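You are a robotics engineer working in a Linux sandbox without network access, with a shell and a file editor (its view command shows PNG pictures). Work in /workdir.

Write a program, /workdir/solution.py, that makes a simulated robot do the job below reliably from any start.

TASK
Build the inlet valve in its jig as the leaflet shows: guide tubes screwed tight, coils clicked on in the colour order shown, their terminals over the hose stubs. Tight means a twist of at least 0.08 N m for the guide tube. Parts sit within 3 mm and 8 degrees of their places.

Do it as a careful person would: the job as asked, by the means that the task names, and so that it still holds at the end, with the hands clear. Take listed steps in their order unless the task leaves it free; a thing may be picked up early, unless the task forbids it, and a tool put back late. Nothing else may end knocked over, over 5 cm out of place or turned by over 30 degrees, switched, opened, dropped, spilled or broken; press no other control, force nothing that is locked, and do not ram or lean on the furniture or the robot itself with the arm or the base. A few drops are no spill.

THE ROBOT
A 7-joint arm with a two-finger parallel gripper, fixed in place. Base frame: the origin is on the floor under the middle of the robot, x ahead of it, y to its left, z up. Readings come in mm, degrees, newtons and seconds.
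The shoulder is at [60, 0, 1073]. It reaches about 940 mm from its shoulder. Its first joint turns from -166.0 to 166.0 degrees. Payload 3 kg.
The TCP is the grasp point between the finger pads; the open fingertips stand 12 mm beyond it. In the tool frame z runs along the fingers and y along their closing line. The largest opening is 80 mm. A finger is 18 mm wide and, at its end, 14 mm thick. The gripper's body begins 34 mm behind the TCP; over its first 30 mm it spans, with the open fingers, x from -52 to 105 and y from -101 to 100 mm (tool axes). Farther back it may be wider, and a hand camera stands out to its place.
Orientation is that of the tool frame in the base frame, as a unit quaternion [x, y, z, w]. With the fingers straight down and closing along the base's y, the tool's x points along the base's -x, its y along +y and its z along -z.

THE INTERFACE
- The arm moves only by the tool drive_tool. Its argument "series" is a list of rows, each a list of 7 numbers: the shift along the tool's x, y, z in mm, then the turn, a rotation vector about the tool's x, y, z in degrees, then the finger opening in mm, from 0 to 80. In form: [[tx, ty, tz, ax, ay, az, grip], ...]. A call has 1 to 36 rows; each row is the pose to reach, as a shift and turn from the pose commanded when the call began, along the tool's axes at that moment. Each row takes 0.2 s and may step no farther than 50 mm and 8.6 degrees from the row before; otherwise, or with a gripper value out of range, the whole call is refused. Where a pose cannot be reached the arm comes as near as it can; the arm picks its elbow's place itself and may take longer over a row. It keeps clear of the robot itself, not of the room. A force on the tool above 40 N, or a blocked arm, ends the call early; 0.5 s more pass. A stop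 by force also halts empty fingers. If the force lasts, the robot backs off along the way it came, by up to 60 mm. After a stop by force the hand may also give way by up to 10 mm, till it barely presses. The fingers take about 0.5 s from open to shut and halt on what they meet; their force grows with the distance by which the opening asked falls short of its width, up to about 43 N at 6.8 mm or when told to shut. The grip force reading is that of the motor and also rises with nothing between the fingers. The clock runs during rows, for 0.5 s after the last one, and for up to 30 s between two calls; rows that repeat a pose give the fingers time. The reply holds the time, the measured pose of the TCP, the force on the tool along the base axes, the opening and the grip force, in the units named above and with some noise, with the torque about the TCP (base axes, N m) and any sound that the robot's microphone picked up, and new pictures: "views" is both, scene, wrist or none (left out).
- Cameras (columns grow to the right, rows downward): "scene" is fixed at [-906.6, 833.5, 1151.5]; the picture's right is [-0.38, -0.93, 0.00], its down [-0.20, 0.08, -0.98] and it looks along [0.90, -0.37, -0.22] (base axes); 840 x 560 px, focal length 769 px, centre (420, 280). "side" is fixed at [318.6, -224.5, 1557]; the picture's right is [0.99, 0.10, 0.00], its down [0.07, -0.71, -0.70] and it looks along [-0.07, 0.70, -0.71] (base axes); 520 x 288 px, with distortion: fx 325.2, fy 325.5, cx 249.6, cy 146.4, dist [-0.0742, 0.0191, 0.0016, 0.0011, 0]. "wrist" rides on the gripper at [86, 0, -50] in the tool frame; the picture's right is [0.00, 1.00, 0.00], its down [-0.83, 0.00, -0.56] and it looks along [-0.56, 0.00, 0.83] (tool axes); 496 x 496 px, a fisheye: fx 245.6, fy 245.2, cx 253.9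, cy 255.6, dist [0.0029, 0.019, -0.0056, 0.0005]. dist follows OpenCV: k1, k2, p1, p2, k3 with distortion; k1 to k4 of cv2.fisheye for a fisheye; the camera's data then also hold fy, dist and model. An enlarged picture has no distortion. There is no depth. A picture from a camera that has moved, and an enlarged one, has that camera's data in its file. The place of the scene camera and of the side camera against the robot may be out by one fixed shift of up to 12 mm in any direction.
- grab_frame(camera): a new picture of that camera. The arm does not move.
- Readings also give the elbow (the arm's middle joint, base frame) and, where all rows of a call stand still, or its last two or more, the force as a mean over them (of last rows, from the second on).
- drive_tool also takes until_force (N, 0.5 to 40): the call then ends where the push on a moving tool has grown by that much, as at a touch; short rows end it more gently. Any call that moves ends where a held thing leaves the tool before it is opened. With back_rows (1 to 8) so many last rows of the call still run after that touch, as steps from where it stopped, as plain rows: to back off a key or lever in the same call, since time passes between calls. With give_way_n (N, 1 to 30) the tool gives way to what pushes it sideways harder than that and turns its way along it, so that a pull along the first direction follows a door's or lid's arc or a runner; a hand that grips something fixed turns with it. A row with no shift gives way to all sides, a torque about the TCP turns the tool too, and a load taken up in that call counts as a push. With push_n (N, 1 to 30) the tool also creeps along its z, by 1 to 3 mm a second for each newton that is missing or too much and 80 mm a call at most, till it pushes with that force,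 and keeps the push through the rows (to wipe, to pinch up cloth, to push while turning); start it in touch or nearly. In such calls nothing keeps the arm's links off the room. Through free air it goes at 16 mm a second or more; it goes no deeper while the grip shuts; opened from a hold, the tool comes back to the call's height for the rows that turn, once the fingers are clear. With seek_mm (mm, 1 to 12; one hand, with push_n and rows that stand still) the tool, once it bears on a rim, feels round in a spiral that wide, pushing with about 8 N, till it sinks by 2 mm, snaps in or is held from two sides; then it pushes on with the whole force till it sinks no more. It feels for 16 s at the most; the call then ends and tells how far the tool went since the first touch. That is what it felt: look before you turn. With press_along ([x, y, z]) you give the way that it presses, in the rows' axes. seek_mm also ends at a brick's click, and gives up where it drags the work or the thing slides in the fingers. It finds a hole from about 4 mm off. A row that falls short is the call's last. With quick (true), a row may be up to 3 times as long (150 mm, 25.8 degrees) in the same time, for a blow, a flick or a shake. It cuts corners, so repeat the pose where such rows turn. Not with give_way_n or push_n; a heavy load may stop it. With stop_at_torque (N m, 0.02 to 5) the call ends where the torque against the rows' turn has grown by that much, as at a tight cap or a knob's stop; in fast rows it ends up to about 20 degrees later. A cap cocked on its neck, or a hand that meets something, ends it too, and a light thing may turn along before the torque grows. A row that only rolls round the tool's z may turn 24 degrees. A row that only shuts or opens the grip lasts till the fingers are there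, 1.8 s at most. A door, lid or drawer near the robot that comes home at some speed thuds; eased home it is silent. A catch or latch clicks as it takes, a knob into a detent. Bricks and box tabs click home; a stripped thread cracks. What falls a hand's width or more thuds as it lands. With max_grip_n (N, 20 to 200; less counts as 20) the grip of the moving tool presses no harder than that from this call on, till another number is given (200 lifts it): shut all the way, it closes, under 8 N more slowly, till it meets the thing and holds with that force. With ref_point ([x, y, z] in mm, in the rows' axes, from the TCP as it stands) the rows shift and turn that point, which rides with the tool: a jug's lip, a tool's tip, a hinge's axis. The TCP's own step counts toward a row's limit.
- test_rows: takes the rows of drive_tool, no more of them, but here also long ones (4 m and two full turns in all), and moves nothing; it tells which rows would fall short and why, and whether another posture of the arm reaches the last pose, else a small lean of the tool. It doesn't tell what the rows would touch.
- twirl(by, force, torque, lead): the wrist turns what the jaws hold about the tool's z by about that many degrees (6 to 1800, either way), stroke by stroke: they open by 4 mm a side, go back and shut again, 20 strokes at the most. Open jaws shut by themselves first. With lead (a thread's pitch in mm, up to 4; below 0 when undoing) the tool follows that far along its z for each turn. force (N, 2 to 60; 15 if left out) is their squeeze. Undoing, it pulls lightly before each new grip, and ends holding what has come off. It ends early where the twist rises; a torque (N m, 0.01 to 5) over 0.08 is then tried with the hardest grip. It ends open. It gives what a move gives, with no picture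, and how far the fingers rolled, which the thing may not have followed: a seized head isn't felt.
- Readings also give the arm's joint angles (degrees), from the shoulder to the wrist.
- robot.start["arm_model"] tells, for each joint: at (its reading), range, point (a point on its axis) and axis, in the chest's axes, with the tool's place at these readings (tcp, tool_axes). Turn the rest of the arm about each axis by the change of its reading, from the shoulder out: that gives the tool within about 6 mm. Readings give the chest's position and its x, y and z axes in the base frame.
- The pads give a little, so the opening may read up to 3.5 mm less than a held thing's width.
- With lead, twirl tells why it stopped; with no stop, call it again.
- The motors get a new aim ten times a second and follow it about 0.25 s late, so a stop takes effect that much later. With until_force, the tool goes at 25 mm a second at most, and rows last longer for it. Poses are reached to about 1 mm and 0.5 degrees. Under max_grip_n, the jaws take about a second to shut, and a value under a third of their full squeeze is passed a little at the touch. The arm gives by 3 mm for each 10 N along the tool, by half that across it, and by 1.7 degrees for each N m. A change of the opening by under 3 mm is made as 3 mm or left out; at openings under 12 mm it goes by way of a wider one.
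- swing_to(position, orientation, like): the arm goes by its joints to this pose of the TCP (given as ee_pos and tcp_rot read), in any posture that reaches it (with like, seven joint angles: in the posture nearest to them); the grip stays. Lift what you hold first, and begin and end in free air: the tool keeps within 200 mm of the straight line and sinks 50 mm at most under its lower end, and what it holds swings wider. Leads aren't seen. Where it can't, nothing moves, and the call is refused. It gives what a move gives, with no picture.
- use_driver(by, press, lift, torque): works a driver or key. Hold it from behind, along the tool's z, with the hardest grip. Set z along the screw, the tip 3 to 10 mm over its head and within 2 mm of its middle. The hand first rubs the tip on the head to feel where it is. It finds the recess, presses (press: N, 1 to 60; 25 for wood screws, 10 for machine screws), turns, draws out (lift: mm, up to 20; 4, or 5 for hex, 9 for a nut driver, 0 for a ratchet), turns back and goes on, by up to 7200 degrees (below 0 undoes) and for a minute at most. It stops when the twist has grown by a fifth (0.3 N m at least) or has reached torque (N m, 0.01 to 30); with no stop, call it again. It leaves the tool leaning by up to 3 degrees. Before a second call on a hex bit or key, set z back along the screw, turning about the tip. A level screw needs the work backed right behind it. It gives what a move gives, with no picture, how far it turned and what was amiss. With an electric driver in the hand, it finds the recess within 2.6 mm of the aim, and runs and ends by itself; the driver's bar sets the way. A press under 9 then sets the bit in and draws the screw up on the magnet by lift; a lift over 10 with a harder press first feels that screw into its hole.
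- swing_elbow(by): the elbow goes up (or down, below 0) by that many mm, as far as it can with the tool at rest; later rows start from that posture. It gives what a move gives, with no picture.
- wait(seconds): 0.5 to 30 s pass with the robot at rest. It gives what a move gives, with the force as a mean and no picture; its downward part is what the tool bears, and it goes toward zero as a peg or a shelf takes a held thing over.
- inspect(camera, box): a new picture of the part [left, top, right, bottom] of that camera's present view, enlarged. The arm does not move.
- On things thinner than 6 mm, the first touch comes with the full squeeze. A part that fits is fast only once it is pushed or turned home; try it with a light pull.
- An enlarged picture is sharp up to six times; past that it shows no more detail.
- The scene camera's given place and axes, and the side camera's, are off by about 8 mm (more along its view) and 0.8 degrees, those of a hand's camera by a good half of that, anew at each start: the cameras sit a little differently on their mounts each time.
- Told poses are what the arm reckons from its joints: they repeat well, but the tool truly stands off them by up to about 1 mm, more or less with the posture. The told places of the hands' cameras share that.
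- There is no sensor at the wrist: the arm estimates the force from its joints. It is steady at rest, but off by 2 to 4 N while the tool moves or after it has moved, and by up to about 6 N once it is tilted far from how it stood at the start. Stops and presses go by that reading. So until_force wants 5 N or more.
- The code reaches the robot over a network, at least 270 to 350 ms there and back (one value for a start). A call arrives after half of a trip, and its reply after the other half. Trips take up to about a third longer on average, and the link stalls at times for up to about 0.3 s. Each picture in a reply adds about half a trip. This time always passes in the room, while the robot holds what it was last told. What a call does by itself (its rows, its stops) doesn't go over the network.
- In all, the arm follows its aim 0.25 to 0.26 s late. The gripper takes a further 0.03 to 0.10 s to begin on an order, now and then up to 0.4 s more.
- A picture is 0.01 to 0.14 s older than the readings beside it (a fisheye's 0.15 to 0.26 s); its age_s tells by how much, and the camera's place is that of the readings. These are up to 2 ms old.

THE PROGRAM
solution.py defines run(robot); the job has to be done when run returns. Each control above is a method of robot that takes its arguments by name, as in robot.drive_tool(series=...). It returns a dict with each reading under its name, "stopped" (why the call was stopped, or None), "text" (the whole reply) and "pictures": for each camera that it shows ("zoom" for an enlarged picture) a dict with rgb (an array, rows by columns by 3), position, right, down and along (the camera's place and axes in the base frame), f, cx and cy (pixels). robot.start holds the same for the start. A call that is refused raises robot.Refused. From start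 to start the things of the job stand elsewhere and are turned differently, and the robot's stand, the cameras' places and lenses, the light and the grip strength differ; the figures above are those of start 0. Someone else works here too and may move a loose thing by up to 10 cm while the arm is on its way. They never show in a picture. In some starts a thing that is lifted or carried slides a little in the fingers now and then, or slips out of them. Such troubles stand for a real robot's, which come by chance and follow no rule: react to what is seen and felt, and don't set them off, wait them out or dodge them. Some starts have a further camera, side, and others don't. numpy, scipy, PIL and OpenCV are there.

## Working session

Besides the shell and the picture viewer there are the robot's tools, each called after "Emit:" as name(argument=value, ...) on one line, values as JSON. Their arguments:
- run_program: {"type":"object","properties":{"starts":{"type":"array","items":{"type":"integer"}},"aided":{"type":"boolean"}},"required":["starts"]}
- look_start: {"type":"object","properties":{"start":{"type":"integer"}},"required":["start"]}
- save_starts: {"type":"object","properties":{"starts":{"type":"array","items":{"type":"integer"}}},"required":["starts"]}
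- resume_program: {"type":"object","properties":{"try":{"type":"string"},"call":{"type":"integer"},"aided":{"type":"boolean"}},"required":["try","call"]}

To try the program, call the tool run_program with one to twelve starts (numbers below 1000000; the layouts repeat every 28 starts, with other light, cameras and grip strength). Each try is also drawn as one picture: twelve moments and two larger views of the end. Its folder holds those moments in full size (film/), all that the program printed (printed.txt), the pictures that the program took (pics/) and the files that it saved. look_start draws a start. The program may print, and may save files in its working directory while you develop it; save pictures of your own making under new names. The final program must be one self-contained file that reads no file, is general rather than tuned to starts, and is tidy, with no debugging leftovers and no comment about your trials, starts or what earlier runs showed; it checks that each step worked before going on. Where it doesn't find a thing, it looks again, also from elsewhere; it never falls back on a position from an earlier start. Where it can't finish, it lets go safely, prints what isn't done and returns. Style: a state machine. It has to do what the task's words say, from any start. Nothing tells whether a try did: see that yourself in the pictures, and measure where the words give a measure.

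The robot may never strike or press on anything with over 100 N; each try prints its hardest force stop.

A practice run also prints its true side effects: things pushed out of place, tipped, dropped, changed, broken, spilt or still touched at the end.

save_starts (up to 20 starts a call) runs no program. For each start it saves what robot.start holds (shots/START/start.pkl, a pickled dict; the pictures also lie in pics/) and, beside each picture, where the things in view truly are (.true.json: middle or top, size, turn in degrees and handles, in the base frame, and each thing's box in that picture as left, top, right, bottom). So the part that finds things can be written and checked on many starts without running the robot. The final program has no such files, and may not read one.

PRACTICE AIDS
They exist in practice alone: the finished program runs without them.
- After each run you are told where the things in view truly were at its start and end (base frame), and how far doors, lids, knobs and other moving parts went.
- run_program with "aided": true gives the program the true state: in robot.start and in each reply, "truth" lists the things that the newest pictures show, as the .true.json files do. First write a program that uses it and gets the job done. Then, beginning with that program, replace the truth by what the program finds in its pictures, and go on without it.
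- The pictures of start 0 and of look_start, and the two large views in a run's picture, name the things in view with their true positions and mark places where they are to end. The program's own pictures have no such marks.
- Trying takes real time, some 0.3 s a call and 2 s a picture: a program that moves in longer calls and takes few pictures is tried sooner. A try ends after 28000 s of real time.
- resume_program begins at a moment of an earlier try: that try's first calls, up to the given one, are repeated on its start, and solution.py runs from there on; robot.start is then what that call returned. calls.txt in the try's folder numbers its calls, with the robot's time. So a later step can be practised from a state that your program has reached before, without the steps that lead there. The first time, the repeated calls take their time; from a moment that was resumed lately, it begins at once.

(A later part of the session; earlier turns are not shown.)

```bash
cd /workdir && cat src/e_models.py src/f_scene.py src/g_room.py src/h_hand.py
```

```text
# ---------------------------------------------------------------------------------------------------------------------
# The things of the job. The board's frame has its origin in the middle of its top, x away from the inlet and y away
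# from the hose stubs; the valve body shares it. A part's frame has its origin under its middle and z up when fitted.
# ---------------------------------------------------------------------------------------------------------------------

BOARD_HALF = np.array([350.0, 130.0])
BOARD_THICKNESS = 14.0
BOARD = Shape(block((-350, 350), (-130, 130), (-0.1, 0)), step=6)
SLAB = Shape(block((-350, 350), (-130, 130), (-BOARD_THICKNESS, -1)), step=400)

INLET_X, SEAT_XS = -75.0, (-25.0, 25.0, 75.0)
SEAT_RIM, SEAT_FLOOR, INLET_RIM = 34.0, 23.7, 47.4


def valve_body():
    seat = lathe((0, 2), (16, 2), (16, SEAT_RIM), (12.45, SEAT_RIM), (12.45, SEAT_FLOOR), (1.7, SEAT_FLOOR),
                 (1.7, SEAT_FLOOR - 0.3), (0, SEAT_FLOOR - 0.3))
    inlet = lathe((0, 2), (14.9, 2), (14.9, 27.4), (13.2, 27.4), (13.2, INLET_RIM), (10.2, INLET_RIM), (10.2, 33),
                  (0, 33))
    stub = carry(pose(turn(X * 90), (0, 0, 12.2)),
                 lathe((0, 14), (5.5, 14), (5.5, 35.4), (6.5, 35.4), (5.5, 42.4), (0, 42.4), facets=20))
    pipe = carry(pose(turn(Y * 90), (0, 0, 12.5)), lathe((0, -75), (10.1, -75), (10.1, 75), (0, 75), facets=20))
    return Shape(block((-105, 105), (-24.8, 24.8), (0, 2.2)), pipe, carry(shift(INLET_X), inlet),
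                 *(carry(shift(x), solid) for x in SEAT_XS for solid in (seat, stub)))


def coil_shape():
    core = np.array([circle(7.7, 31), circle(7.7, 0), rounded_square(15.25, 6.3, 0), rounded_square(15.25, 6.3, 31),
                     circle(7.7, 31), circle(7.7, 30.99)])
    yoke = [block(xs, (-8.9, 8.9), (1.2, 30.2)) for xs in ((-16.5, -15.25), (15.25, 16.5))]
    terminals = [block((x - 0.4, x + 0.4), (-29.6, -20.5), (19.6, 26.3)) for x in (-5, 5)]
    return Shape(core, block((-9.9, 9.9), (-20.5, -15.25), (16.5, 29.2)), *yoke, *terminals)


BODY = valve_body()
STRAINER = Shape(lathe((0, 0), (10, 0), (10, 13.5), (0, 13.5)), block((-7, 7), (-2, 2), (13.5, 26.6)))
DIAPHRAGM = Shape(lathe((0, 0), (12, 0), (12, 3.5), (7.45, 3.5), (7.45, 19), (6.2, 19), (5.3, 18.1), (5.3, 11),
                        (0, 11)))
PLUNGER = Shape(lathe((0, 0), (3.95, 0), (5, 1.1), (5, 26.9), (3.95, 28), (0, 28)))
TUBE = Shape(lathe((0, 15), (8.2, 15), (8.2, 0.2), (11.9, 0.2), (11.9, 7.7), (15.3, 7.7), (15.3, 16.9), (14.4, 19.5),
                   (7.3, 19.5), (7.3, 52.7), (5.7, 54.4), (0, 54.4)))
COIL = coil_shape()

LEAFLET_SIZE, LEAFLET_LEAN = np.array([420.0, 297.0]), 58.5
LEAFLET = Shape(block((-210, 210), (0, 297), (-0.1, 0)), step=6)


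# ---------------------------------------------------------------------------------------------------------------------
# Finding the board
# ---------------------------------------------------------------------------------------------------------------------


def woodness(rgb):
    """From -1 for the table's colour to 1 for the board's, whatever the light."""
    red, green, blue = np.moveaxis(np.asarray(rgb, np.float32), -1, 0)
    return np.clip(((red - blue) / (red + green + blue + 20) - 0.03) / 0.04, -1, 1)


def search_board(views, shoulder):
    """The pose at which a wood-coloured rectangle with a dark border best explains the pictures, and its score."""
    cell, cells = 10.0, 200
    spots = (grid(np.arange(cells), np.arange(cells)).reshape(cells, cells, 2) - cells / 2) * cell
    kernels = []
    for yaw in range(0, 180, 5):
        beyond = (np.abs(spots @ turn(Z * yaw)[:2, :2]) - BOARD_HALF).max(-1)
        inner, border = beyond < 0, (beyond > 0) & (beyond < 45)
        kernels.append(np.fft.rfft2(np.fft.ifftshift(inner / inner.sum() - border / border.sum())))
    best = (-np.inf, None)
    woods = [cv2.GaussianBlur(woodness(view.rgb), (0, 0), 1.5) * (view.rgb.max(2) > 3) for view in views]
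    for z in shoulder[2] - np.arange(160, 500, 20):
        points = np.dstack([spots + shoulder[:2], np.full((cells, cells), z)])
        seen = 0
        for view, wood in zip(views, woods):
            pixels = view.project(points)
            seen = seen + sample(wood, pixels) * view.inside(pixels)
        spectrum = np.fft.rfft2(seen / len(views))
        for k, kernel in enumerate(kernels):
            score = np.fft.irfft2(spectrum * kernel)
            at = np.unravel_index(score.argmax(), score.shape)
            if score[at] > best[0]:
                best = (score[at], pose(turn(Z * 5 * k), points[at]))
    score, board = best
    if board[:3, 1] @ (board[:3, 3] - shoulder) < 0:
        board = board @ spin(180)
    return board, score


def settle_board(board, view):
    """The board's pose, kept level, from a picture that shows most of it."""
    yaws = np.array([turn(Z * yaw) @ board[:3, :3] for yaw in np.arange(-6, 6.1, 1.5)])
    best = (-1.0, board)
    for rise in range(-48, 49, 8):
        middles = np.tile(board[:3, 3] + Z * rise, (len(yaws), 1))
        offsets = grid(np.arange(-60, 61, 4), np.arange(-60, 61, 4), [0])
        scores = scan(BOARD, yaws, middles, offsets, [view], 4.0)
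        if scores.max() > best[0]:
            best = (scores.max(), best_poses(BOARD, yaws, middles, offsets, scores, 1)[0])
    return fit(BOARD, best[1], [view], (8, 5, 3), LEVEL)


def locate_body(guess, views, doubt):
    """The valve body's level pose within doubt mm of a guess, and its support."""
    yaws = np.array([turn(Z * yaw) @ guess[:3, :3] for yaw in (-1.5, 0, 1.5)])
    sight = unit(carry(guess, BODY.middle) - views[0].eye)
    middles = np.array([carry(guess, BODY.middle) + sight * depth for depth in np.linspace(-doubt, doubt, 5)])
    yaws, middles = np.repeat(yaws, len(middles), 0), np.tile(middles, (len(yaws), 1))
    steps = np.arange(-doubt, doubt + 0.1, 1.2)
    offsets = grid(steps, steps, [0]) @ views[0].frame[:3, :3].T
    scores = scan(BODY, yaws, middles, offsets, views, 0.8)
    fits = [fit(BODY, frame, views, (2, 1.2, 0.8), LEVEL) for frame in
            best_poses(BODY, yaws, middles, offsets, scores, 2)]
    return max(((frame, support(BODY, frame, views)) for frame in fits), key=lambda found: found[1])


def leaflet_pose(board, x, y, yaw):
    """The leaflet's frame: its origin in the middle of its lower edge, x along that edge, y up the page."""
    return board @ shift(x, y) @ spin(yaw) @ pose(turn(X * LEAFLET_LEAN))


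def search_leaflet(board, views):
    """The place behind the board at which a pale page with darker surroundings best explains the pictures."""
    page = grid(np.linspace(-198, 198, 12), np.linspace(12, 285, 8), [0])
    page = page[(np.abs(page[:, 0]) > 190) | (np.abs(page[:, 1] - 148) > 130)]
    around = page + np.c_[np.sign(page[:, 0]) * (np.abs(page[:, 0]) > 190),
                          np.sign(page[:, 1] - 148) * (np.abs(page[:, 1] - 148) > 130), page[:, 2]] * 24
    places = grid(np.arange(-220, 221, 8), np.arange(130, 300, 6))
    best = (-np.inf, None)
    pales = [np.log(cv2.GaussianBlur(view.rgb.min(2).astype(np.float32), (0, 0), 1.5) + 25) for view in views]
    for yaw in range(-24, 25, 3):
        slides = np.c_[places, np.zeros(len(places))] @ board[:3, :3].T
        inner, outer = (carry(leaflet_pose(board, 0, 0, yaw), points) + slides[:, None] for points in (page, around))
        score = 0
        for view, pale in zip(views, pales):
            a, b = view.project(inner), view.project(outer)
            step = np.clip(sample(pale, a) - sample(pale, b), -0.5, 0.5)
            score = score + (step * view.inside(a) * view.inside(b)).mean(1)
        if score.max() > best[0]:
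            best = (score.max(), leaflet_pose(board, *places[score.argmax()], yaw))
    return best[1]


# ---------------------------------------------------------------------------------------------------------------------
# Clearances
# ---------------------------------------------------------------------------------------------------------------------


@dataclass
class Solid:
    """A box, or a cylinder along its z, for clearance checks."""
    frame: np.ndarray
    half: tuple
    round: bool = False

    def placed(self, frame):
        return Solid(frame @ self.frame, self.half, self.round)

    def distance(self, points):
        local = (points - self.frame[:3, 3]) @ self.frame[:3, :3]
        if self.round:
            beyond = np.stack([np.hypot(local[..., 0], local[..., 1]) - self.half[0],
                               np.abs(local[..., 2]) - self.half[2]], -1)
        else:
            beyond = np.abs(local) - self.half
        return np.linalg.norm(np.maximum(beyond, 0), axis=-1) + np.minimum(beyond.max(-1), 0)


def box(xs, ys, zs):
    ends = np.array([xs, ys, zs], float)
    return Solid(shift(*ends.mean(1)), tuple(np.abs(np.diff(ends)[:, 0]) / 2))


def drum(radius, low, high, x=0.0):
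    return Solid(shift(x, 0, (low + high) / 2), (radius, radius, (high - low) / 2), True)


def skin(xs, ys, zs, step):
    """Points on the faces of a box."""
    points = grid(*(np.linspace(a, b, int(np.ceil(abs(b - a) / step)) + 1) for a, b in (xs, ys, zs)))
    return points[((points == points.min(0)) | (points == points.max(0))).any(1)]


def with_radius(points, radius=0.0):
    return np.c_[points, np.full(len(points), radius)]


FINGER_TIP, PAD_TOP, PAD_HALF = 12.0, -5.0, 9.0
PAD_POINTS = skin((-PAD_HALF, PAD_HALF), (0, 14), (PAD_TOP, FINGER_TIP), 4.7)
SHANK_POINTS = np.concatenate([skin((-10, 10), (low, high), (z, z), 5) for z, low, high in
                               ((-9, 6, 17), (-14, 8, 21), (-20, 11, 25), (-27, 11, 25))])
CAMERA_POINTS = carry(pose(turn(Y * -34.2), (92, 0, -69)), skin((-13.5, 13.5), (-13.5, 13.5), (-13, 13), 9))
PALM_POINTS = with_radius(skin((-19, 19), (-101, 101), (-34, -34), 10))
HAND_POINTS = np.concatenate([
    PALM_POINTS,
    with_radius(grid([0], np.linspace(-82, 82, 11), [-53]), 20),
    with_radius(grid([0], np.linspace(-72, 72, 7), [-80, -110]), 31),
    with_radius(skin((-52, -30), (-25, 25), (-50, -90), 12)),
    with_radius(CAMERA_POINTS),
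    with_radius(np.array([[45.0, 0, -92], [65, 0, -83]]), 9),
    with_radius(grid([0], [0], [-115, -140, -165]), 47),
])
HAND_CORNERS = HAND_POINTS[np.unique((sphere_points(400) @ HAND_POINTS[:, :3].T + HAND_POINTS[:, 3]).argmax(1))]


def finger_points(opening):
    one = np.concatenate([PAD_POINTS, SHANK_POINTS]) + Y * opening / 2
    return with_radius(np.concatenate([one, one * [1, -1, 1]]))


def hand_points(opening):
    return np.concatenate([finger_points(opening), HAND_POINTS])


def clearance(solids, points, radii):
    """The least distance from each set of spheres to the solids."""
    least = np.full(len(points), 60.0)
    if not len(points):
        return least
    middles = points.mean(1)
    extents = (np.linalg.norm(points - middles[:, None], axis=2) + radii).max(1)
    for solid in solids:
        near = solid.distance(middles) - extents < least
        if near.any():
            least[near] = np.minimum(least[near], (solid.distance(points[near]) - radii).min(1))
    return least


def tool_clearance(solids, tools, spheres):
    tools = np.asarray(tools).reshape(-1, 4, 4)
    return clearance(solids, spheres[:, :3] @ tools[:, :3, :3].transpose(0, 2, 1) + tools[:, None, :3, 3],
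                     spheres[:, 3])


def arm_clearance(kinematics, solids, postures):
    """How far the wrist and the forearm stay from the solids, and the wrist and the hand from the robot's column."""
    points, axes, tools = kinematics.forward(postures)
    elbow, wrist, last = points[:, 3], points[:, 5], tools[:, :3, 3] - 207 * tools[:, :3, 2]
    spheres = [(last, 56), (last - 35 * tools[:, :3, 2], 52), (wrist, 60), (elbow, 85)]
    spheres += [(wrist + side * 65 * axes[:, 5] - back * axes[:, 4], 56) for side in (-1, 1) for back in (0, 80)]
    spheres += [(wrist + share * (elbow - wrist), 72) for share in (0.4, 0.7)]
    centres, radii = np.stack([centre for centre, _ in spheres], 1), np.array([radius for _, radius in spheres])
    column = [drum(95, -360, 90).placed(shift(*kinematics.shoulder))]
    return np.min([clearance(solids, centres, radii), clearance(column, centres[:, :3], radii[:3]),
                   tool_clearance(column, tools, HAND_POINTS[::6])], axis=0)


# ---------------------------------------------------------------------------------------------------------------------
# The robot
# ---------------------------------------------------------------------------------------------------------------------

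CAMERA_LEAN = 34.19
MOUNT = pose(turn(Y * -CAMERA_LEAN) @ turn(Z * 90), (86.0, 0.0, -50.2))
OPEN = 80.0


class Trouble(Exception):
    """A step did not work."""


class NoWay(Trouble):
    """The arm did not get to a pose; another one may do."""


def finger_blockers(opening):
    """The hand as the hand camera sees it."""
    fingers = [block((-9.5, 9.5), sorted((side * (opening / 2 + a), side * (opening / 2 + b))), zs)
               for side in (-1, 1) for a, b, zs in ((-0.5, 15, (-6, 12.5)), (7, 21, (-16, -6)), (9, 26, (-34, -16)))]
    return Shape(*fingers, block((-21, 21), (-102, 102), (-90, -33)), step=100)


class Hand:
    """The robot's controls, with all poses in the frame of the hand camera's pictures."""

    def __init__(self, robot):
        self.robot = robot
        self.kinematics = Kinematics(robot.start)
        self.lens = View(robot.start["pictures"]["wrist"])
        self.correction = np.eye(4)
        self.biases = [np.zeros(3)]
        self.grip = OPEN
        self.read(robot.start)
        self.aim = self.tool

    @property
    def bias(self):
        """The steady difference between the tool's place in the pictures and in the readings."""
        return np.mean(self.biases[1:][-20:] or self.biases, 0)

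    @property
    def camera(self):
        return MOUNT @ self.correction

    def read(self, reply):
        self.reply = reply
        self.reading = np.array(reply["ee_pos"], float)
        self.tool = pose(Rotation.from_quat(reply["tcp_rot"]).as_matrix(), self.reading + self.bias)
        self.posture = np.array(reply["joint angles"], float)
        self.opening = reply["opening"]
        self.force = np.array(reply["ft_force"], float)
        self.stopped = reply["stopped"]
        return reply

    def look(self, point, radius):
        """An enlarged hand-camera picture that spans the given radius around a point."""
        lens = self.lens
        lens.frame = self.tool @ self.camera
        half = lens.focal[0] * np.arctan2(radius, np.linalg.norm(point - lens.eye))
        half = np.clip(half, lens.size.max() / 12, lens.size.min() / 2)
        middle = np.clip(lens.project(point), half, lens.size - half)
        reply = self.robot.inspect(camera="wrist", box=[*(middle - half).tolist(), *(middle + half).tolist()])
        view = View(reply["pictures"]["zoom"], self.correction)
        told = view.told @ inverse(MOUNT)
        self.tool = pose(Rotation.from_matrix(told[:3, :3]).as_matrix(), told[:3, 3])
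        if self.reading is not None:
            self.biases.append(self.tool[:3, 3] - self.reading)
            self.reading = None
        view.blockers = [(finger_blockers(self.opening), self.tool)]
        return view

    def aimed(self, point, distance, yaw, pitch):
        """The tool pose whose camera looks at a point, toward the yaw's heading and pitched up from straight down."""
        rotation = turn(Z * yaw) @ turn(Y * (CAMERA_LEAN - pitch)) @ DOWN
        return pose(rotation, point - rotation @ (self.camera[:3, 3] + distance * self.camera[:3, 2]))

    def swing(self, tool, posture):
        """Goes by the joints; tells whether the robot took the order."""
        try:
            self.read(self.robot.swing_to(position=(tool[:3, 3] - self.bias).tolist(), like=posture.tolist(),
                                          orientation=Rotation.from_matrix(tool[:3, :3]).as_quat().tolist()))
        except self.robot.Refused:
            return False
        self.arrive(tool)
        return True

    def glide(self, tool, step=20.0, rest=0, **options):
        """Goes in a straight line, in rows of at most step mm, and then rests for some rows."""
        change = inverse(self.aim) @ tool
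        row = np.r_[change[:3, 3], rotvec(change[:3, :3])]
        count = int(np.clip(np.ceil(max(np.linalg.norm(row[:3]) / step, np.linalg.norm(row[3:]) / 6)), 1, 36 - rest))
        rows = [[*(row * min(k, count) / count).tolist(), float(self.grip)] for k in range(1, count + rest + 1)]
        self.read(self.robot.drive_tool(series=rows, **options))
        self.arrive(tool)

    def arrive(self, tool):
        """Rows count from the commanded pose, which after a stop is where the tool stands."""
        self.aim = self.tool if self.stopped else tool

    def set_grip(self, opening, **options):
        self.grip = float(np.clip(opening, 0, OPEN))
        self.read(self.robot.drive_tool(series=[[0.0] * 6 + [self.grip]], **options))
```

```bash
cd /workdir && cat src/i_parts.py src/j_plan.py
```

```text
# ---------------------------------------------------------------------------------------------------------------------
# The kinds of parts and the ways to hold them
# ---------------------------------------------------------------------------------------------------------------------

FINGER_MARGIN, HAND_MARGIN, ARM_MARGIN = 1.2, 6.0, 15.0
SPARE_OPENINGS = (14.0, 6.0)


@dataclass
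class Face:
    """Where the pads can press on a part: the closing line, the width along it and points midway between the pads."""
    closing: np.ndarray
    width: float
    points: np.ndarray


@dataclass
class Grips:
    """Tool poses in a part's frame, each with the part's width between the pads and a cost."""
    tools: np.ndarray
    widths: np.ndarray
    costs: np.ndarray

    def __getitem__(self, index):
        return Grips(self.tools[index], self.widths[index], self.costs[index])

    def __len__(self):
        return len(self.costs)

    @staticmethod
    def joined(groups):
        return Grips(*(np.concatenate(column) for column in zip(*((g.tools, g.widths, g.costs) for g in groups))))

    def turned(self, step):
        """These grips all round the part's axis."""
        return Grips.joined([Grips(spin(yaw) @ self.tools, self.widths, self.costs) for yaw in range(0, 360, step)])


def side(radius, low, high):
    return Face(Y, 2 * radius, grid([0], [0], np.arange(low, high + 0.1)))


def face_grips(face, solids, middle):
    """The grips on a face that give the pads a long contact and keep the hand off the rest of the part."""
    base = aligning(Y, face.closing)
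    flat = face.points @ base
    low, high, step = flat.min(0) - 14, flat.max(0) + 14, 2.3 if face.width < 30 else 3.5
    places = grid(np.arange(low[0], high[0], step), [flat[0, 1]], np.arange(low[2], high[2], step)) @ base.T
    groups = []
    for lean in range(0, 360, 6):
        rotation = base @ turn(Y * lean)
        local = ((face.points - places[:, None]) @ rotation)[..., ::2] - [0, (FINGER_TIP + PAD_TOP) / 2]
        on_pad = (np.abs(local) < [PAD_HALF - 0.5, (FINGER_TIP - PAD_TOP) / 2 - 0.5]).all(-1)
        weights = on_pad[..., None] / np.maximum(on_pad.sum(1), 1)[:, None, None]
        centre = (local * weights).sum(1)
        length = np.sqrt(12 * ((local - centre[:, None]) ** 2 * weights).sum((1, 2)))
        costs = (0.2 * np.maximum(14 - length, 0) + 0.08 * np.linalg.norm(centre, axis=1)
                 + 0.02 * np.linalg.norm(places - middle, axis=1))
        tools = np.tile(pose(rotation), (len(places), 1, 1))
        tools[:, :3, 3] = places
        groups.append(Grips(tools, np.full(len(places), face.width), costs)[length >= 5.5])
    grips = Grips.joined(groups)
    grips = grips[tool_clearance(solids, grips.tools, finger_points(face.width + 4)) > 1.5]
    return grips[tool_clearance(solids, grips.tools, PALM_POINTS) > 4]


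@dataclass(eq=False)
class Kind:
    """A kind of part.

    period is its symmetry about z, 0 if it is round. rests are its tilts on a flat top, each with the flips needed to
    stand it up from there, and leans its tilts against the board's rim. Let go at a tilt of up to slack, it still
    drops into a rest. It can be held by its faces, and goes into the valve held by top_face with the TCP at top_height.
    """
    name: str
    shape: Shape
    solids: list
    period: int
    rests: list
    leans: tuple
    slack: float
    faces: list
    top_face: Face
    top_height: float

    def __post_init__(self):
        self.rests = [(flips, self.resting(turn(tilt))) for flips, tilt in self.rests]
        self.spheres = with_radius(self.shape.corners[::4])

    def resting(self, rotation):
        return pose(rotation, -Z * (self.shape.corners @ rotation.T)[:, 2].min())

    @cached_property
    def grips(self):
        grips = Grips.joined([face_grips(face, self.solids, self.shape.middle) for face in self.faces])
        if not self.period:
            return grips.turned(15)
        return Grips.joined([grips, Grips(grips.tools @ spin(180), grips.widths, grips.costs)])

    @cached_property
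    def top_grips(self):
        """The grips from straight above by which the part is put into the valve."""
        tool = pose(turn(Z * (heading(self.top_face.closing) - 90)) @ DOWN, Z * self.top_height)
        return Grips(tool[None], np.array([self.top_face.width]), np.zeros(1)).turned(180 if self.period else 15)

    def levelled(self, frame):
        """The same pose, with a round part turned about its axis so that its y is level."""
        level = np.cross(Z, frame[:3, 2])
        if self.period or np.linalg.norm(level) < 0.02:
            return frame
        return frame @ spin(heading(level @ frame[:3, :3]) - 90)

    def nearest_rest(self, frame):
        """The flips and the frame of the rest nearest to a pose, and the angle between the two."""
        ups = [self.levelled(frame)[2, :3], (frame @ spin(self.period))[2, :3]]
        offs = [min(angle(up, rest[2, :3]) for up in ups) for _, rest in self.rests]
        return *self.rests[int(np.argmin(offs))], min(offs)

    def flips(self, frame):
        """How many flips the part needs; one that leans counts as a little worse than its nearest rest."""
        flips, _, off = self.nearest_rest(frame)
        return flips + 0.5 * (off > 4)

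    def release(self, rest, frame, slack):
        """A rest, tilted by some degrees toward a pose: let go like this, the part drops into the rest."""
        up, now = rest[2, :3], self.levelled(frame)[2, :3]
        return self.resting(rest[:3, :3] @ turn(unit(np.cross(now, up)) * min(slack, angle(up, now))))

    @cached_property
    def orientations(self):
        """Rotations that cover every way in which the part can lie."""
        spins = [turn(Z * yaw) for yaw in (range(0, self.period, 12) if self.period else [0])]
        return np.array([aligning(Z, axis) @ about for axis in sphere_points(280) for about in spins])


def patch(xs, ys, zs):
    return grid(*(np.arange(low, high + 0.1, 1.5) for low, high in (xs, ys, zs)))


TAB = Face(Y, 4.0, patch((-6, 6), (0, 0), (14, 26)))
BASKET, CUP, PIN, STEM = side(10, 0, 13), side(7.45, 4, 19), side(5, 1, 27), side(7.3, 20, 52)
YOKE = Face(X, 33.0, patch((0, 0), (-8.25, 8.25), (2, 29)))
COIL_ENDS = patch((-13.5, 13.5), (-13.5, 13.5), (15.5, 15.5))
ENDS = Face(Z, 31.0, COIL_ENDS[np.linalg.norm(COIL_ENDS[:, :2], axis=1) > 8])

STRAINERS = Kind(
    "strainer", STRAINER, [drum(10, 0, 13.5), box((-7, 7), (-2, 2), (13.5, 26.6))], period=180,
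    rests=[(0, 0 * Y), (1, 90 * Y), (1, -90 * X)], leans=(), slack=15,
    faces=[TAB, BASKET, Face(X, BASKET.width, BASKET.points)], top_face=TAB, top_height=27.5)
DIAPHRAGMS = Kind(
    "diaphragm", DIAPHRAGM, [drum(12, 0, 3.5), drum(7.45, 3.5, 19)], period=0,
    rests=[(0, 0 * Y), (1, 106.4 * Y), (2, 180 * Y)], leans=(40, 65, 130), slack=32,
    faces=[CUP], top_face=CUP, top_height=24.5)
PLUNGERS = Kind(
    "plunger", PLUNGER, [drum(5, 0, 28)], period=0,
    rests=[(0, 0 * Y), (1, 90 * Y)], leans=(55,), slack=0,
    faces=[PIN], top_face=PIN, top_height=24.0)
TUBES = Kind(
    "guide tube", TUBE, [drum(12, 0, 7.7), drum(15.3, 7.7, 19.5), drum(7.3, 19.5, 54.4)], period=0,
    rests=[(0, 0 * Y), (1, 102.5 * Y)], leans=(79, 126), slack=6,
    faces=[STEM], top_face=STEM, top_height=42.0)
COILS = Kind(
    "coil", COIL, [box((-15.25, 15.25), (-15.25, 15.25), (0, 31)), box((-16.5, 16.5), (-9, 9), (1, 30)),
                   box((-10, 10), (-20.5, -15), (16.5, 29.2)), box((-5.5, 5.5), (-29.6, -20), (19.6, 26.3))],
    period=360, rests=[(0, 0 * Y), (1, -90 * X), (1, 53 * X), (2, 90 * Y), (2, -90 * Y), (2, 180 * Y)], leans=(),
    slack=15, faces=[YOKE, ENDS], top_face=YOKE, top_height=29.0)


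@dataclass(eq=False)
class Part:
    kind: Kind
    frame: np.ndarray
    colour: str = None
    fitted: bool = False

    @property
    def middle(self):
        return carry(self.frame, self.kind.shape.middle)

    @property
    def solids(self):
        return [solid.placed(self.frame) for solid in self.kind.solids]


# ---------------------------------------------------------------------------------------------------------------------
# Planning
# ---------------------------------------------------------------------------------------------------------------------

APPROACH, LIFT = 45.0, 50.0
FAR = 3000.0
FLOORS = [box((-FAR, FAR), (-FAR, FAR), (-200, -BOARD_THICKNESS)), box((-350, 350), (-130, 130), (-100, 0))]
RACK, JIG = box((-306, -154), (-13.5, 13.5), (-9, 8)), box((-113.5, 113.5), (-33.5, 33.5), (-9, 8))
BODY_SOLIDS = [drum(15, 0, INLET_RIM, INLET_X), box((-75, 75), (-10, 10), (0, 23)),
               *(drum(16, 0, SEAT_RIM, x) for x in SEAT_XS),
               *(box((x - 6.5, x + 6.5), (-42.5, 0), (0, 19)) for x in SEAT_XS)]
LEAFLET_SOLID = box((-213, 213), (-18, 300), (-40, 2))


@dataclass
class Station:
    """A tool pose with the posture that reaches it and the finger opening to have there."""
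    tool: np.ndarray
    posture: np.ndarray
    opening: float = OPEN


class Room:
    """What is known of the workplace."""

    def __init__(self, board):
        self.board = self.body = board
        self.leaflet = None
        self.parts = []

    def floors(self):
        return [solid.placed(self.board) for solid in FLOORS]

    def solids(self, without=None):
        return self.floors() + self.things(without)

    def things(self, without=None):
        """All that stands on the board and the table; till the leaflet is found, wherever it might."""
        solids = [RACK.placed(self.board), JIG.placed(self.board)]
        solids += [solid.placed(self.body) for solid in BODY_SOLIDS]
        solids += [solid for part in self.parts if part is not without for solid in part.solids]
        if self.leaflet is None:
            return solids + [box((-400, 300), (260, 500), (0, 260)).placed(self.board),
                             box((-400, 300), (170, 500), (0, 130)).placed(self.board)]
        return solids + [LEAFLET_SOLID.placed(self.leaflet)]

    def footing(self, kind, frame, without=None):
        """By how much a part at a pose would float above everything or sink into the board or the table."""
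        points = carry(frame, kind.shape.corners)
        below, beside = (min(solid.distance(points).min() for solid in solids)
                         for solids in (self.floors(), self.things(without)))
        return max(-below, min(below, beside))

    def floor(self, point):
        """The height of the board or the table under a point."""
        on_board = (np.abs(carry(inverse(self.board), point)[..., :2]) < BOARD_HALF).all(-1)
        return self.board[2, 3] - BOARD_THICKNESS * ~on_board


def backed(tools, distance):
    return tools @ shift(z=-distance)


def raised(tools, height):
    return shift(z=height) @ tools


def lowest(tools, spheres):
    """The height of the lowest of some spheres that ride with each tool pose."""
    return (tools[:, 2, :3] @ spheres[:, :3].T - spheres[:, 3]).min(1) + tools[:, 2, 3]


def tightness(margin):
    return np.where(margin < 0, np.inf, 2.0 * np.exp(-np.maximum(margin, 0) / 3))


class Planner:
    """Chooses grips, places and ways that keep the hand and the arm clear."""

    def __init__(self, hand, room):
        self.hand, self.room, self.kinematics = hand, room, hand.kinematics
        self.shunned = []

    def margins(self, tools, openings, without=None):
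        """By how much the fingers and the hand are clear at each pose."""
        solids = self.room.solids(without)
        margins = (tool_clearance(solids, tools, HAND_POINTS) - HAND_MARGIN) / 3
        openings = np.broadcast_to(openings, len(tools))
        for opening in np.unique(openings):
            same = (openings == opening) & (margins >= 0)
            if same.any():
                fingers = tool_clearance(solids, tools[same], finger_points(opening)) - FINGER_MARGIN
                margins[same] = np.minimum(margins[same], fingers)
        return margins

    def reach(self, tools, near=None):
        """The best posture for each pose and its cost, infinite if there is none."""
        postures, costs = self.kinematics.solutions(tools)
        clear = arm_clearance(self.kinematics, self.room.solids(), postures.reshape(-1, 7)).reshape(costs.shape)
        travel = np.abs(postures - (self.hand.posture if near is None else near)).max(2)
        folded = np.maximum(postures[..., 3] - 135, 0) / 15 * (0.3 + np.abs(np.sin(np.radians(postures[..., 4]))))
        costs = np.where(clear > ARM_MARGIN, 0.4 * costs + travel / 250 + np.exp(-clear / 20) + folded, np.inf)
        for posture in self.shunned:
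            costs[(np.abs(postures - posture) < [12, 20, 30, 8, 30, 25, 40]).all(2)] = np.inf
        rows, best = np.arange(len(tools)), costs.argmin(1)
        return postures[rows, best], costs[rows, best]

    def workable(self, tools, widths, without, near=None):
        """Cost, posture and finger opening for working at each pose, coming and going by straight moves."""
        costs, openings = np.full(len(tools), np.inf), np.zeros(len(tools))
        for k, spare in enumerate(SPARE_OPENINGS):
            margins = self.margins(tools, widths + spare, without)
            for way in (backed(tools, APPROACH / 3), backed(tools, APPROACH * 2 / 3), backed(tools, APPROACH),
                        raised(tools, LIFT / 2), raised(tools, LIFT)):
                free = margins >= 0
                margins[free] = np.minimum(margins[free], self.margins(way[free], widths[free] + spare, without) + 1)
            cost = tightness(margins) + 0.8 * k
            openings, costs = np.where(cost < costs, widths + spare, openings), np.minimum(cost, costs)
        postures, free = np.zeros((len(tools), 7)), np.isfinite(costs)
        if free.any():
            postures[free], effort = self.reach(tools[free], near)
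            for way in (backed(tools[free], APPROACH), raised(tools[free], LIFT)):
                there, arrived = self.kinematics.converge(way, postures[free], 8, relax=False)
                effort = np.where(arrived, effort + 0.2 * self.kinematics.strain(there)[0], np.inf)
            costs[free] += effort
        return costs, postures, openings

    def cheapest(self, tools, widths, costs, without, wanted, near=None, batch=120, batches=25):
        """Works through poses by rising cost till enough are workable; gives their indices, costs and stations."""
        found = []
        order = np.argsort(costs)[:np.isfinite(costs).sum()]
        for start in range(0, min(len(order), batch * batches), batch):
            index = order[start:start + batch]
            extra, postures, openings = self.workable(tools[index], widths[index], without, near)
            found += [(k, costs[k] + cost, Station(tools[k], posture, opening))
                      for k, cost, posture, opening in zip(index, extra, postures, openings) if np.isfinite(cost)]
            if sum(cost < costs[index[-1]] + 2.5 for _, cost, _ in found) >= wanted:
                break
        return sorted(found, key=lambda entry: entry[1])

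    def top_grasp(self, part):
        """The station from which a standing part can be taken straight from above, or None."""
        grips = part.kind.top_grips
        found = self.cheapest(part.frame @ grips.tools, grips.widths, grips.costs, part, 1)
        return found[0][2] if found else None

    def free_spots(self, part):
        """Places on the board with room for a part, and their costs."""
        spots = carry(self.room.board, grid(np.arange(-320, 321, 40), [-108, -80, 70, 104], [0]))
        others = self.room.things(part)
        room = np.min([solid.distance(spots + Z * rise) for solid in others for rise in (4, 30)], axis=0)
        out = np.linalg.norm((spots - self.kinematics.shoulder)[:, :2], axis=1)
        costs = (np.exp((35 - room) / 15) + np.linalg.norm(spots - part.middle, axis=1) / 500
                 + np.linalg.norm(spots - self.room.board[:3, 3], axis=1) / 700)
        keep = (room > 30) & (out > 350) & (out < 720)
        return spots[keep], costs[keep]

    def put_down(self, part, held, width, rest, near=None):
        """The cheapest station at which a part, held at the given pose in the tool's frame, comes to a rest."""
        spots, spot_costs = self.free_spots(part)
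        centred = shift(*-carry(rest, part.kind.shape.middle)[:2]) @ rest @ inverse(held)
        tools = np.array([shift(*spot) @ spin(yaw) @ centred for spot in spots for yaw in range(0, 360, 20)])
        lean = np.einsum("ij,ij->i", tools[:, :2, 2], unit((tools[:, :3, 3] - self.kinematics.shoulder)[:, :2]))
        costs = np.repeat(spot_costs, 18) + 0.5 * (1 - lean)
        costs[self.margins_on_floors(tools) < 0] = np.inf
        found = self.cheapest(tools, np.full(len(tools), width), costs, part, 4, near, batches=6)
        return found[0][1:] if found else (np.inf, None)

    def margins_on_floors(self, tools):
        return tool_clearance(self.room.floors(), tools, HAND_CORNERS) - HAND_MARGIN

    def restaging(self, part, rest):
        """The grasp, and its width, by which a part can be taken up and set down in a given rest, or None."""
        grips = part.kind.grips
        picks, puts = part.kind.levelled(part.frame) @ grips.tools, rest @ grips.tools
        keep = (picks[:, 2, 2] < -0.2) & (puts[:, 2, 2] < -0.2)
        grips, picks, puts = grips[keep], picks[keep], puts[keep]
        pads = with_radius(grid([-PAD_HALF, PAD_HALF], [-14, 14], [FINGER_TIP]))
        above = lowest(puts, HAND_CORNERS) - HAND_MARGIN
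        costs = (grips.costs + tightness(lowest(puts, pads) - FINGER_MARGIN) + 3 * np.abs(puts[:, 2, 1])
                 + tightness((above + BOARD_THICKNESS) / 6) + tightness(self.margins_on_floors(picks) / 3)
                 + 0.5 * (2 + picks[:, 2, 2] + puts[:, 2, 2]))
        costs[tool_clearance(self.room.floors(), picks, pads) < FINGER_MARGIN] = np.inf
        plans, tried = [], []
        for k, cost, station in self.cheapest(picks, grips.widths, costs, part, 12):
            if len(plans) >= 3 or len(tried) >= 12:
                break
            if all(gap(station.tool, other)[1] > 5 or gap(station.tool, other)[0] > 6 for other in tried):
                tried.append(station.tool)
                extra, target = self.put_down(part, inverse(grips.tools[k]), grips.widths[k], rest, station.posture)
                if target:
                    plans.append((cost + extra, station, grips.widths[k]))
        return min(plans, key=lambda plan: plan[0])[1:] if plans else None

    def viewpoints(self, point, distance, without=None):
        """Tool poses from which the hand camera has a free sight of a point, with postures, costs and directions."""
        out = heading(point - self.kinematics.shoulder)
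        choices = grid([distance, 1.3 * distance], np.arange(-180, 180, 30), [8, 22, 36, 50])
        tools = np.array([self.hand.aimed(point, far, out + yaw, pitch) for far, yaw, pitch in choices])
        sights = unit((tools @ self.hand.camera)[:, :3, 3] - point)
        lines = point + sights[:, None] * np.arange(20, distance, 10)[:, None]
        free_sight = clearance(self.room.things(without), lines, np.zeros(lines.shape[1]))
        postures, costs = self.reach(tools)
        costs += 0.6 * (choices[:, 0] > distance) + np.clip(20 - free_sight, 0, None) / 8 + (choices[:, 2] / 70) ** 2
        costs[self.margins(tools, self.hand.grip) < 5] = np.inf
        return tools, postures, costs, sights

    def swing_is_clear(self, start, end, spheres, without):
        postures = np.linspace(start, end, int(np.abs(end - start).max() / 2.5) + 3)
        tools = self.kinematics.forward(postures)[2]
        solids = self.room.solids(without)
        margins = np.minimum(tool_clearance(solids, tools, spheres), arm_clearance(self.kinematics, solids, postures))
        way = tools[:, :3, 3]
        from_ends = np.linalg.norm(way[:, None] - way[[0, -1]], axis=2)
        needed = np.minimum((margins[[0, -1]] - 2 + 0.15 * from_ends).min(1), 25)
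        stray = np.linalg.norm(np.cross(way - way[0], unit(way[-1] - way[0])), axis=1).max()
        return (margins >= needed).all() and stray < 150 and way[:, 2].min() > way[[0, -1], 2].min() - 35

    def routes(self, goal, spheres, without):
        """Clear ways to a station as lists of stations, the most direct first."""
        here = Station(self.hand.tool, self.hand.posture)

        def near(station, tool):
            postures, arrived = self.kinematics.converge(tool[None], station.posture[None])
            return Station(tool, postures[0]) if arrived[0] else None

        def between(height):
            posture = (here.posture + goal.posture) / 2
            tool = self.kinematics.forward(posture)[2][0]
            tool = pose(aligning(tool[:3, 2], -Z) @ tool[:3, :3], (here.tool[:3, 3] + goal.tool[:3, 3]) / 2)
            tool[2, 3] = self.room.board[2, 3] + height
            return near(Station(tool, posture), tool)

        def over(station, height):
            inward = unit((self.kinematics.shoulder - station.tool[:3, 3]) * [1, 1, 0])
            return near(station, moved(station.tool, (Z + 0.3 * inward) * height))

        def candidates():
            yield [goal]
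            for height in (60, 130):
                up, down = over(here, height), over(goal, height)
                middle = between(100 + height)
                yield from ([up, goal], [down, goal], [middle, goal], [up, down, goal], [up, middle, down, goal])

        for route in candidates():
            if all(route) and all(self.swing_is_clear(a.posture, b.posture, spheres, without)
                                  for a, b in zip([here] + route, route)):
                yield route

    def travel(self, tool, posture, carried=None, held=None):
        """Takes the hand to a pose, with a part that it may hold at the pose held in the tool's frame."""
        spheres = hand_points(self.hand.opening)
        if carried:
            spheres = np.concatenate([spheres, with_radius(carry(held, carried.kind.spheres[:, :3]))])
        goal = Station(tool, self.kinematics.converge(tool[None], posture[None], 12, relax=False)[0][0])
        for _ in range(2):
            for route in self.routes(goal, spheres, carried):
                before = self.hand.reply
                if all(self.hand.swing(station.tool, station.posture) and not self.hand.stopped for station in route):
                    return
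                if self.hand.reply is not before:
                    break
            else:
                break
        self.shunned.append(goal.posture)
        raise NoWay("the arm finds no clear way")
```

```bash
cd /workdir && cat src/k_sight.py src/l_eyes.py; cat tools/mk.sh tools/dev.py tools/data.py
```

```text
# ---------------------------------------------------------------------------------------------------------------------
# Recognising parts
# ---------------------------------------------------------------------------------------------------------------------

CUBE_TURNS = [shift(z=15.5) @ pose(rotation) @ shift(z=-15.5) for rotation in Rotation.create_group("O").as_matrix()]
END_FOR_END = shift(z=28) @ pose(turn(Y * 180))
PATCH = 60.0


def resting_poses(kind, room, point, span, step):
    """Rotations and middles of the ways in which the part can rest near a point, or lean on the board's rim."""
    floors = np.unique(room.floor(point + grid([-span, 0, span], [-span, 0, span], [0])))
    ways = [(floor, rest) for floor in floors for _, rest in kind.rests]
    ways += [(floor, kind.resting(turn(Y * tilt))) for floor in floors[:-1] for tilt in kind.leans]
    rotations, middles = [], []
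    for floor, rest in ways:
        plain = not kind.period and abs(rest[2, 2]) > 0.99
        for yaw in [0] if plain else range(0, 360, step):
            rotations.append(turn(Z * yaw) @ rest[:3, :3])
            middles.append([*point[:2], floor + carry(rest, kind.shape.middle)[2]])
    return np.array(rotations), np.array(middles)


class Recogniser:
    """Finds the pose of one part in pictures of it."""

    def __init__(self, part, views, room):
        self.part, self.kind, self.shape, self.views, self.room = part, part.kind, part.kind.shape, views, room

    def plausibility(self, frame):
        """1, or less where the part would float or sink."""
        return 1 / (1 + (max(self.room.footing(self.kind, frame, self.part) - 2, 0) / 4) ** 2)

    def merit(self, frame, slack=0.3):
        return max(evidence(self.shape, frame, self.views, slack), 1) * self.plausibility(frame)

    def best_fit(self, frames, reaches=(2.2, 1.2, 0.7)):
        return max((fit(self.shape, frame, self.views, reaches) for frame in frames), key=self.merit)

    def best_scanned(self, rotations, middles, offsets, tolerance, count):
        scores = scan(self.shape, rotations, middles, offsets, self.views, tolerance)
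        return best_poses(self.shape, rotations, middles, offsets, scores, count)

    def resting(self, point, span):
        steps = np.arange(-span, span + 0.1, 1.5)
        return self.best_scanned(*resting_poses(self.kind, self.room, point, span + 10, 10), grid(steps, steps, [0]),
                                 1.0, 4)

    def leaning(self, point):
        rotations, steps = self.kind.orientations, np.arange(-7.5, 7.6, 2.5)
        return self.best_scanned(rotations, np.tile(point, (len(rotations), 1)), grid(steps, steps, steps), 1.5, 5)

    def polished(self, frame):
        """The best of the poses close to a fitted one."""
        tilts, steps = np.arange(-12, 13, 3), np.arange(-5, 5.1)
        rotations, offsets = frame[:3, :3] @ turn(grid(tilts, tilts, [0])), grid(steps, steps, steps)
        middle = carry(frame, self.shape.middle)
        scores = scan(self.shape, rotations, np.tile(middle, (len(rotations), 1)), offsets, self.views, 0.7)
        nearby = [pose(rotations[k], middle + offsets[scores[k].argmax()] - rotations[k] @ self.shape.middle)
                  for k in np.argsort(-scores.max(1))[:4]]
        return self.best_fit([frame] + nearby, (1.2, 0.7, 0.5))

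    def settled(self, frame):
        """A pose that is nearly one of the part's rests, made exactly so."""
        frame = self.kind.levelled(frame)
        _, rest, off = self.kind.nearest_rest(frame)
        middle = carry(frame, self.shape.middle)
        if off > 6 or abs(middle[2] - self.room.floor(middle) - carry(rest, self.shape.middle)[2]) > 2.5:
            return frame
        up = min((rest[2, :3], rest[2, :3] @ turn(Z * self.kind.period)), key=lambda v: angle(v, frame[2, :3]))
        level = nudged(frame, np.r_[0, 0, 0, rotvec(aligning(frame[:3, :3] @ up, Z))], middle)
        level = fit(self.shape, level, self.views, (0.8, 0.5), LEVEL)
        return level if self.merit(level) > 0.85 * self.merit(frame) else frame

    def topness(self, frame):
        """Of a plunger's like ends, the top is the higher one, else the one farther from the board, else as before."""
        off_board = self.room.floors()[1].distance(carry(frame, 2 * self.shape.middle))
        return 40 * frame[2, 2] + off_board + 5 * frame[:3, 2] @ self.part.frame[:3, 2]

    def locate(self, span):
        """The part's pose within span mm of where it is thought to be, and its support."""
        frame = self.best_fit(self.resting(self.part.middle, span) + [self.part.frame])
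        score = support(self.shape, frame, self.views)
        if score < 0.6 or self.kind.nearest_rest(frame)[2] > 4:
            centre = carry(frame, self.shape.middle) if score > 0.4 else self.part.middle
            frame = self.best_fit([frame] + self.leaning(centre))
        if self.kind is COILS:
            turns = sorted((frame @ about for about in CUBE_TURNS), key=lambda turned: -self.merit(turned, 0.6))
            frame = self.best_fit([frame] + turns[:4])
        if self.kind is PLUNGERS:
            frame = max((frame, frame @ END_FOR_END), key=self.topness)
        frame = self.settled(self.polished(frame))
        return frame, support(self.shape, frame, self.views)


def clearest_views(views, spot, count):
    """The views that show a whole patch best."""
    points = spot + grid([-PATCH / 2, 0, PATCH / 2], [-PATCH / 2, 0, PATCH / 2], [3, 22])
    rated = [(3 * view.blocked(points).mean() - view.scale(spot) + angle(view.eye - spot, Z) / 100, view)
             for view in views if view.inside(view.project(points)).mean() > 0.9]
    return [view for _, view in sorted(rated, key=lambda entry: entry[0])[:count]]


class Search:
    """Suggests where parts are, from pictures of square patches of the workplace."""

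    CELL, RIM = 2.5, 3
    RING = np.abs(np.linalg.norm(grid(range(-RIM, RIM + 1), range(-RIM, RIM + 1)), axis=1) - RIM).reshape(7, 7) < 0.6

    def __init__(self, views, room, spots):
        self.room = room
        self.patches = [(spot, clear) for spot in spots if len(clear := clearest_views(views, spot, 4)) > 1]
        steps = np.arange(-PATCH / 2 - (self.RIM - 0.5) * self.CELL, PATCH / 2 + self.RIM * self.CELL, self.CELL)
        self.side = len(steps)
        self.offsets = grid(steps, steps, [0]) @ room.board[:3, :3].T

    def vacant(self, spot, margin):
        """The cells of a patch, without its rim, that lie clear of everything known."""
        places = spot + self.offsets
        places[:, 2] = self.room.floor(places) + 7
        free = np.min([thing.distance(places) for thing in self.room.things()], 0) > margin
        return free & np.pad(np.ones((self.side - 2 * self.RIM,) * 2, bool), self.RIM).ravel()

    def by_colour(self, kind, colour):
        """Poses at the places where the pictures agree on a colour, the likeliest first."""
        found = []
        for spot, views in self.patches:
            places, vacant = spot + self.offsets, self.vacant(spot, 3)
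            places[:, 2] = self.room.floor(places)
            share = 0
            for height in (10, 20, 30):
                pixels = [view.project(places + Z * height).reshape(self.side, -1, 2) for view in views]
                agreed = np.mean([sample(view.tints[colour], at) for view, at in zip(views, pixels)], 0) ** 3
                share = share + cv2.GaussianBlur(agreed, (0, 0), 8 / self.CELL).ravel() * vacant
            found.append((share.max(), shift(*places[share.argmax()])))
        return [frame for share, frame in sorted(found, key=lambda entry: -entry[0]) if share > 0.03]

    def by_outline(self, kind):
        """Poses at which the part's outline fits the pictures clearly better than beside them, the likeliest first."""
        found = []
        for spot, views in self.patches:
            rotations, middles = resting_poses(kind, self.room, spot, 0.8 * PATCH, 12)
            scores = scan(kind.shape, rotations, middles, self.offsets, views, 1.6).reshape(-1, self.side, self.side)
            scores -= (0.4 * ndimage.maximum_filter(scores, footprint=self.RING[None])
                       + 0.3 * ndimage.correlate(scores, self.RING[None] / self.RING.sum()))
            scores = scores.reshape(len(rotations), -1) * self.vacant(spot, 4)
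            for _ in range(3):
                r, o = np.unravel_index(scores.argmax(), scores.shape)
                frame = pose(rotations[r], middles[r] + self.offsets[o] - rotations[r] @ kind.shape.middle)
                found.append((scores[r, o], frame, views))
                scores[:, np.linalg.norm(self.offsets - self.offsets[o], axis=1) < 10] = 0
        rated = []
        for score, frame, views in sorted(found, key=lambda entry: -entry[0])[:24]:
            recogniser = Recogniser(Part(kind, frame), views, self.room)
            frame = recogniser.best_fit([frame], (3, 2, 1.2))
            rated.append((score + 0.5 * support(kind.shape, frame, views) * recogniser.plausibility(frame), frame))
        return [frame for _, frame in sorted(rated, key=lambda entry: -entry[0])]


# ---------------------------------------------------------------------------------------------------------------------
# Looking about
# ---------------------------------------------------------------------------------------------------------------------

CALIBRATION_SIGHTS = ((0, 55, 260), (0, 34, 200), (0, 2, 220), (-80, 34, 210), (80, 34, 210), (170, 30, 220))
PANEL = np.array([157.0, 70.0, 0.0])


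class Eyes:
    """Takes the hand camera to places and looks."""

    def __init__(self, hand, room, planner):
        self.hand, self.room, self.planner = hand, room, planner

    def look(self, point, radius, without=None):
        """A picture of a place, knowing what may hide things in it."""
        view = self.hand.look(point, radius)
        view.blockers += [(part.kind.shape, part.frame) for part in self.room.parts
                          if part is not without and view.inside(view.project(part.middle), -150)]
        view.blockers += [(BODY, self.room.body), (SLAB, self.room.board)]
        return view

    def go_to_sight(self, point, distance, yaw, pitch):
        """Points the camera at a place from about the given side; tells whether it got there."""
        out = heading(self.room.board[:3, 1])
        changes = grid([0, 20, -20, 40, -40], [0, 10, -10])
        tools = np.array([self.hand.aimed(point, distance, out + yaw + a, pitch + b) for a, b in changes])
        postures, costs = self.planner.reach(tools)
        costs += np.abs(changes).sum(1) / 10 + tightness(self.planner.margins(tools, OPEN) - 8)
        for k in np.argsort(costs)[:min(3, np.isfinite(costs).sum())]:
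            with suppress(NoWay):
                self.planner.travel(tools[k], postures[k])
                return True
        return False

    def views(self, point, radius, distance, count, without=None, shun=()):
        """Pictures of a place from directions well apart, and away from those of the shunned views."""
        tools, postures, costs, sights = self.planner.viewpoints(point, distance, without)
        views = []
        while len(views) < count:
            total = costs + np.abs(postures - self.hand.posture).max(1) / 200
            for others, apart, weight in ((views, 38, 0.25), (shun, 30, 0.1)):
                for view in others:
                    total += weight * np.maximum(apart - np.degrees(np.arccos(sights @ unit(view.eye - point) - 1e-6)), 0)
            k = total.argmin()
            if np.isinf(total[k]):
                break
            costs[k] = np.inf
            with suppress(NoWay):
                self.planner.travel(tools[k], postures[k])
                views.append(self.look(point, radius, without))
        return views

    def find_body(self, yaw, pitch):
        """Finds the board's edges and the valve body from above; tells whether the body showed."""
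        room = self.room
        if not self.go_to_sight(room.board[:3, 3], 400, yaw, pitch):
            return False
        board = settle_board(room.board, self.hand.look(room.board[:3, 3], 520))
        board, score = locate_body(board, [self.hand.look(carry(board, BODY.middle), 130)], 14)
        if score > 0.4:
            room.board = room.body = board
        return score > 0.4

    def find_leaflet(self, yaw):
        """Finds the leaflet's pose; gives the picture in which it showed, or None."""
        board = self.room.board
        if not self.go_to_sight(carry(board, [0, 260, 130]), 430, yaw, 52):
            return None
        view = self.hand.look(carry(board, [0, 250, 110]), 420)
        leaflet = fit(LEAFLET, search_leaflet(board, [view]), [view], (14, 10, 6, 4, 2))
        if support(LEAFLET, leaflet, [view], 1.5) < 0.55:
            return None
        self.room.leaflet = leaflet
        return view

    def calibrate(self):
        """Finds how the hand camera sits, from sights of the valve body; tells whether they agree."""
        hand, room = self.hand, self.room
        views, frames = [], []
        for yaw, pitch, distance in CALIBRATION_SIGHTS:
            if self.go_to_sight(carry(room.body, BODY.middle), distance, yaw, pitch):
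                view = hand.look(carry(room.body, BODY.middle), 115)
                frame, score = locate_body(room.body, [view], 24 if yaw else 14)
                if score > 0.4:
                    views.append(view)
                    frames.append(frame)
        if len(views) < 4:
            return False
        rows = np.concatenate([np.c_[np.eye(3), -view.frame[:3, :3]] for view in views])
        solution = np.linalg.lstsq(rows, np.concatenate([frame[:3, 3] for frame in frames]), rcond=None)[0]
        correction = hand.correction @ shift(*solution[3:])
        for view in views:
            view.frame = view.told @ correction
        body = pose(frames[1][:3, :3], solution[:3])
        body, hand.correction = calibrate(BODY, body, views, correction, (3, 2, 1.2, 0.8, 0.5))
        room.board = room.body = body
        return min(support(BODY, body, [view]) for view in views) > 0.35


#!/bin/bash
# mk.sh upto-letter extra files...
cd /workdir; up=$1; shift
{ for f in src/*.py; do b=$(basename $f); [[ "${b:0:1}" > "$up" ]] || cat $f; done; cat "$@" </dev/null; } > solution.py
python3 -m py_compile solution.py && wc -l solution.py
import sys,glob,pickle,json,time
def load(upto='z'):
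    g={'__name__':'sol'}
    import types; m=types.ModuleType('sol'); sys.modules['sol']=m; g=m.__dict__
    for f in sorted(glob.glob('/workdir/src/*.py')):
        if f.split('/')[-1][0]<=upto: exec(compile(open(f).read(),f,'exec'),g)
    return {k:v for k,v in g.items() if not k.startswith('__')}
import numpy as np
np.set_printoptions(precision=2,suppress=True,linewidth=170)
def truth(i):
    th={}
    for f in glob.glob(f'/workdir/shots/{i%28}/pics/*.true.json'):
        for t in json.load(open(f))['things']: th[(t['name'],tuple(t['centre']))]=t
    return list(th.values())
def start(i): return pickle.load(open(f'/workdir/shots/{i}/start.pkl','rb'))
def montage(ims,cols,size,out='/workdir/tmp/a.png',labels=None):
    from PIL import Image, ImageDraw
    h=int(size*max(im.shape[0]/im.shape[1] for im in ims))
    rows=(len(ims)+cols-1)//cols; M=Image.new('RGB',(cols*size,rows*h))
    for j,a in enumerate(ims):
        im=Image.fromarray(a); s=size/im.size[0]; im=im.resize((size,int(im.size[1]*s)),Image.LANCZOS)
        if labels: ImageDraw.Draw(im).text((3,3),str(labels[j]),fill='yellow')
        M.paste(im,((j%cols)*size,(j//cols)*h))
    M.save(out)
def overlay(view,items,up=2,gam=0.7):
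    import cv2; g=sys.modules['sol']
    im=cv2.resize((255*(view.rgb/255.)**gam).astype(np.uint8),None,fx=up,fy=up,interpolation=cv2.INTER_CUBIC)
    for k,(shape,frame) in enumerate(items):
        p,t,w=g.visible_edges(shape,frame,view)
        for u in view.project(g.carry(frame,p)): cv2.circle(im,tuple(int(v) for v in np.round((u*up-0.5)*16)),int(16*min(1.5,max(1,up*.7))),[(255,0,255),(0,255,255),(255,255,0)][k%3],-1,cv2.LINE_AA,4)
    return im
def mkview(e,corr):
    import cv2; g=sys.modules['sol']
    v=g.View(dict(rgb=cv2.imdecode(e['rgb'],1),right=e['told'][:3,0],down=e['told'][:3,1],along=e['told'][:3,2],position=e['told'][:3,3],f=e['f'],cx=e['c'][0],cy=e['c'][1]),corr)
    v.blockers=[(g.finger_blockers(e['opening']),e['T'])]; return v
class FakeRobot:
    class Refused(Exception): pass
    def __init__(s,i): s.start=start(i)
def true_board(i):
    g=sys.modules['sol']; th=truth(i)
    b=[t for t in th if t['name']=='inlet valve board']
    if b: return g.shift(b[0]['centre'][0],b[0]['centre'][1],754)@g.spin(b[0]['yaw'])
    b=[t for t in th if t['name']=='inlet valve body'][0]
    return g.shift(b['centre'][0],b['centre'][1],754)@g.spin(b['yaw'])@g.shift(0,9)
import sys,glob,pickle
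sys.path.insert(0,'/workdir/tools')
from dev import *
def data(i):
    return pickle.load(open(glob.glob(f'/workdir/runs/01[678]_start{28+i%28}/log.pkl')[0],'rb'))
```

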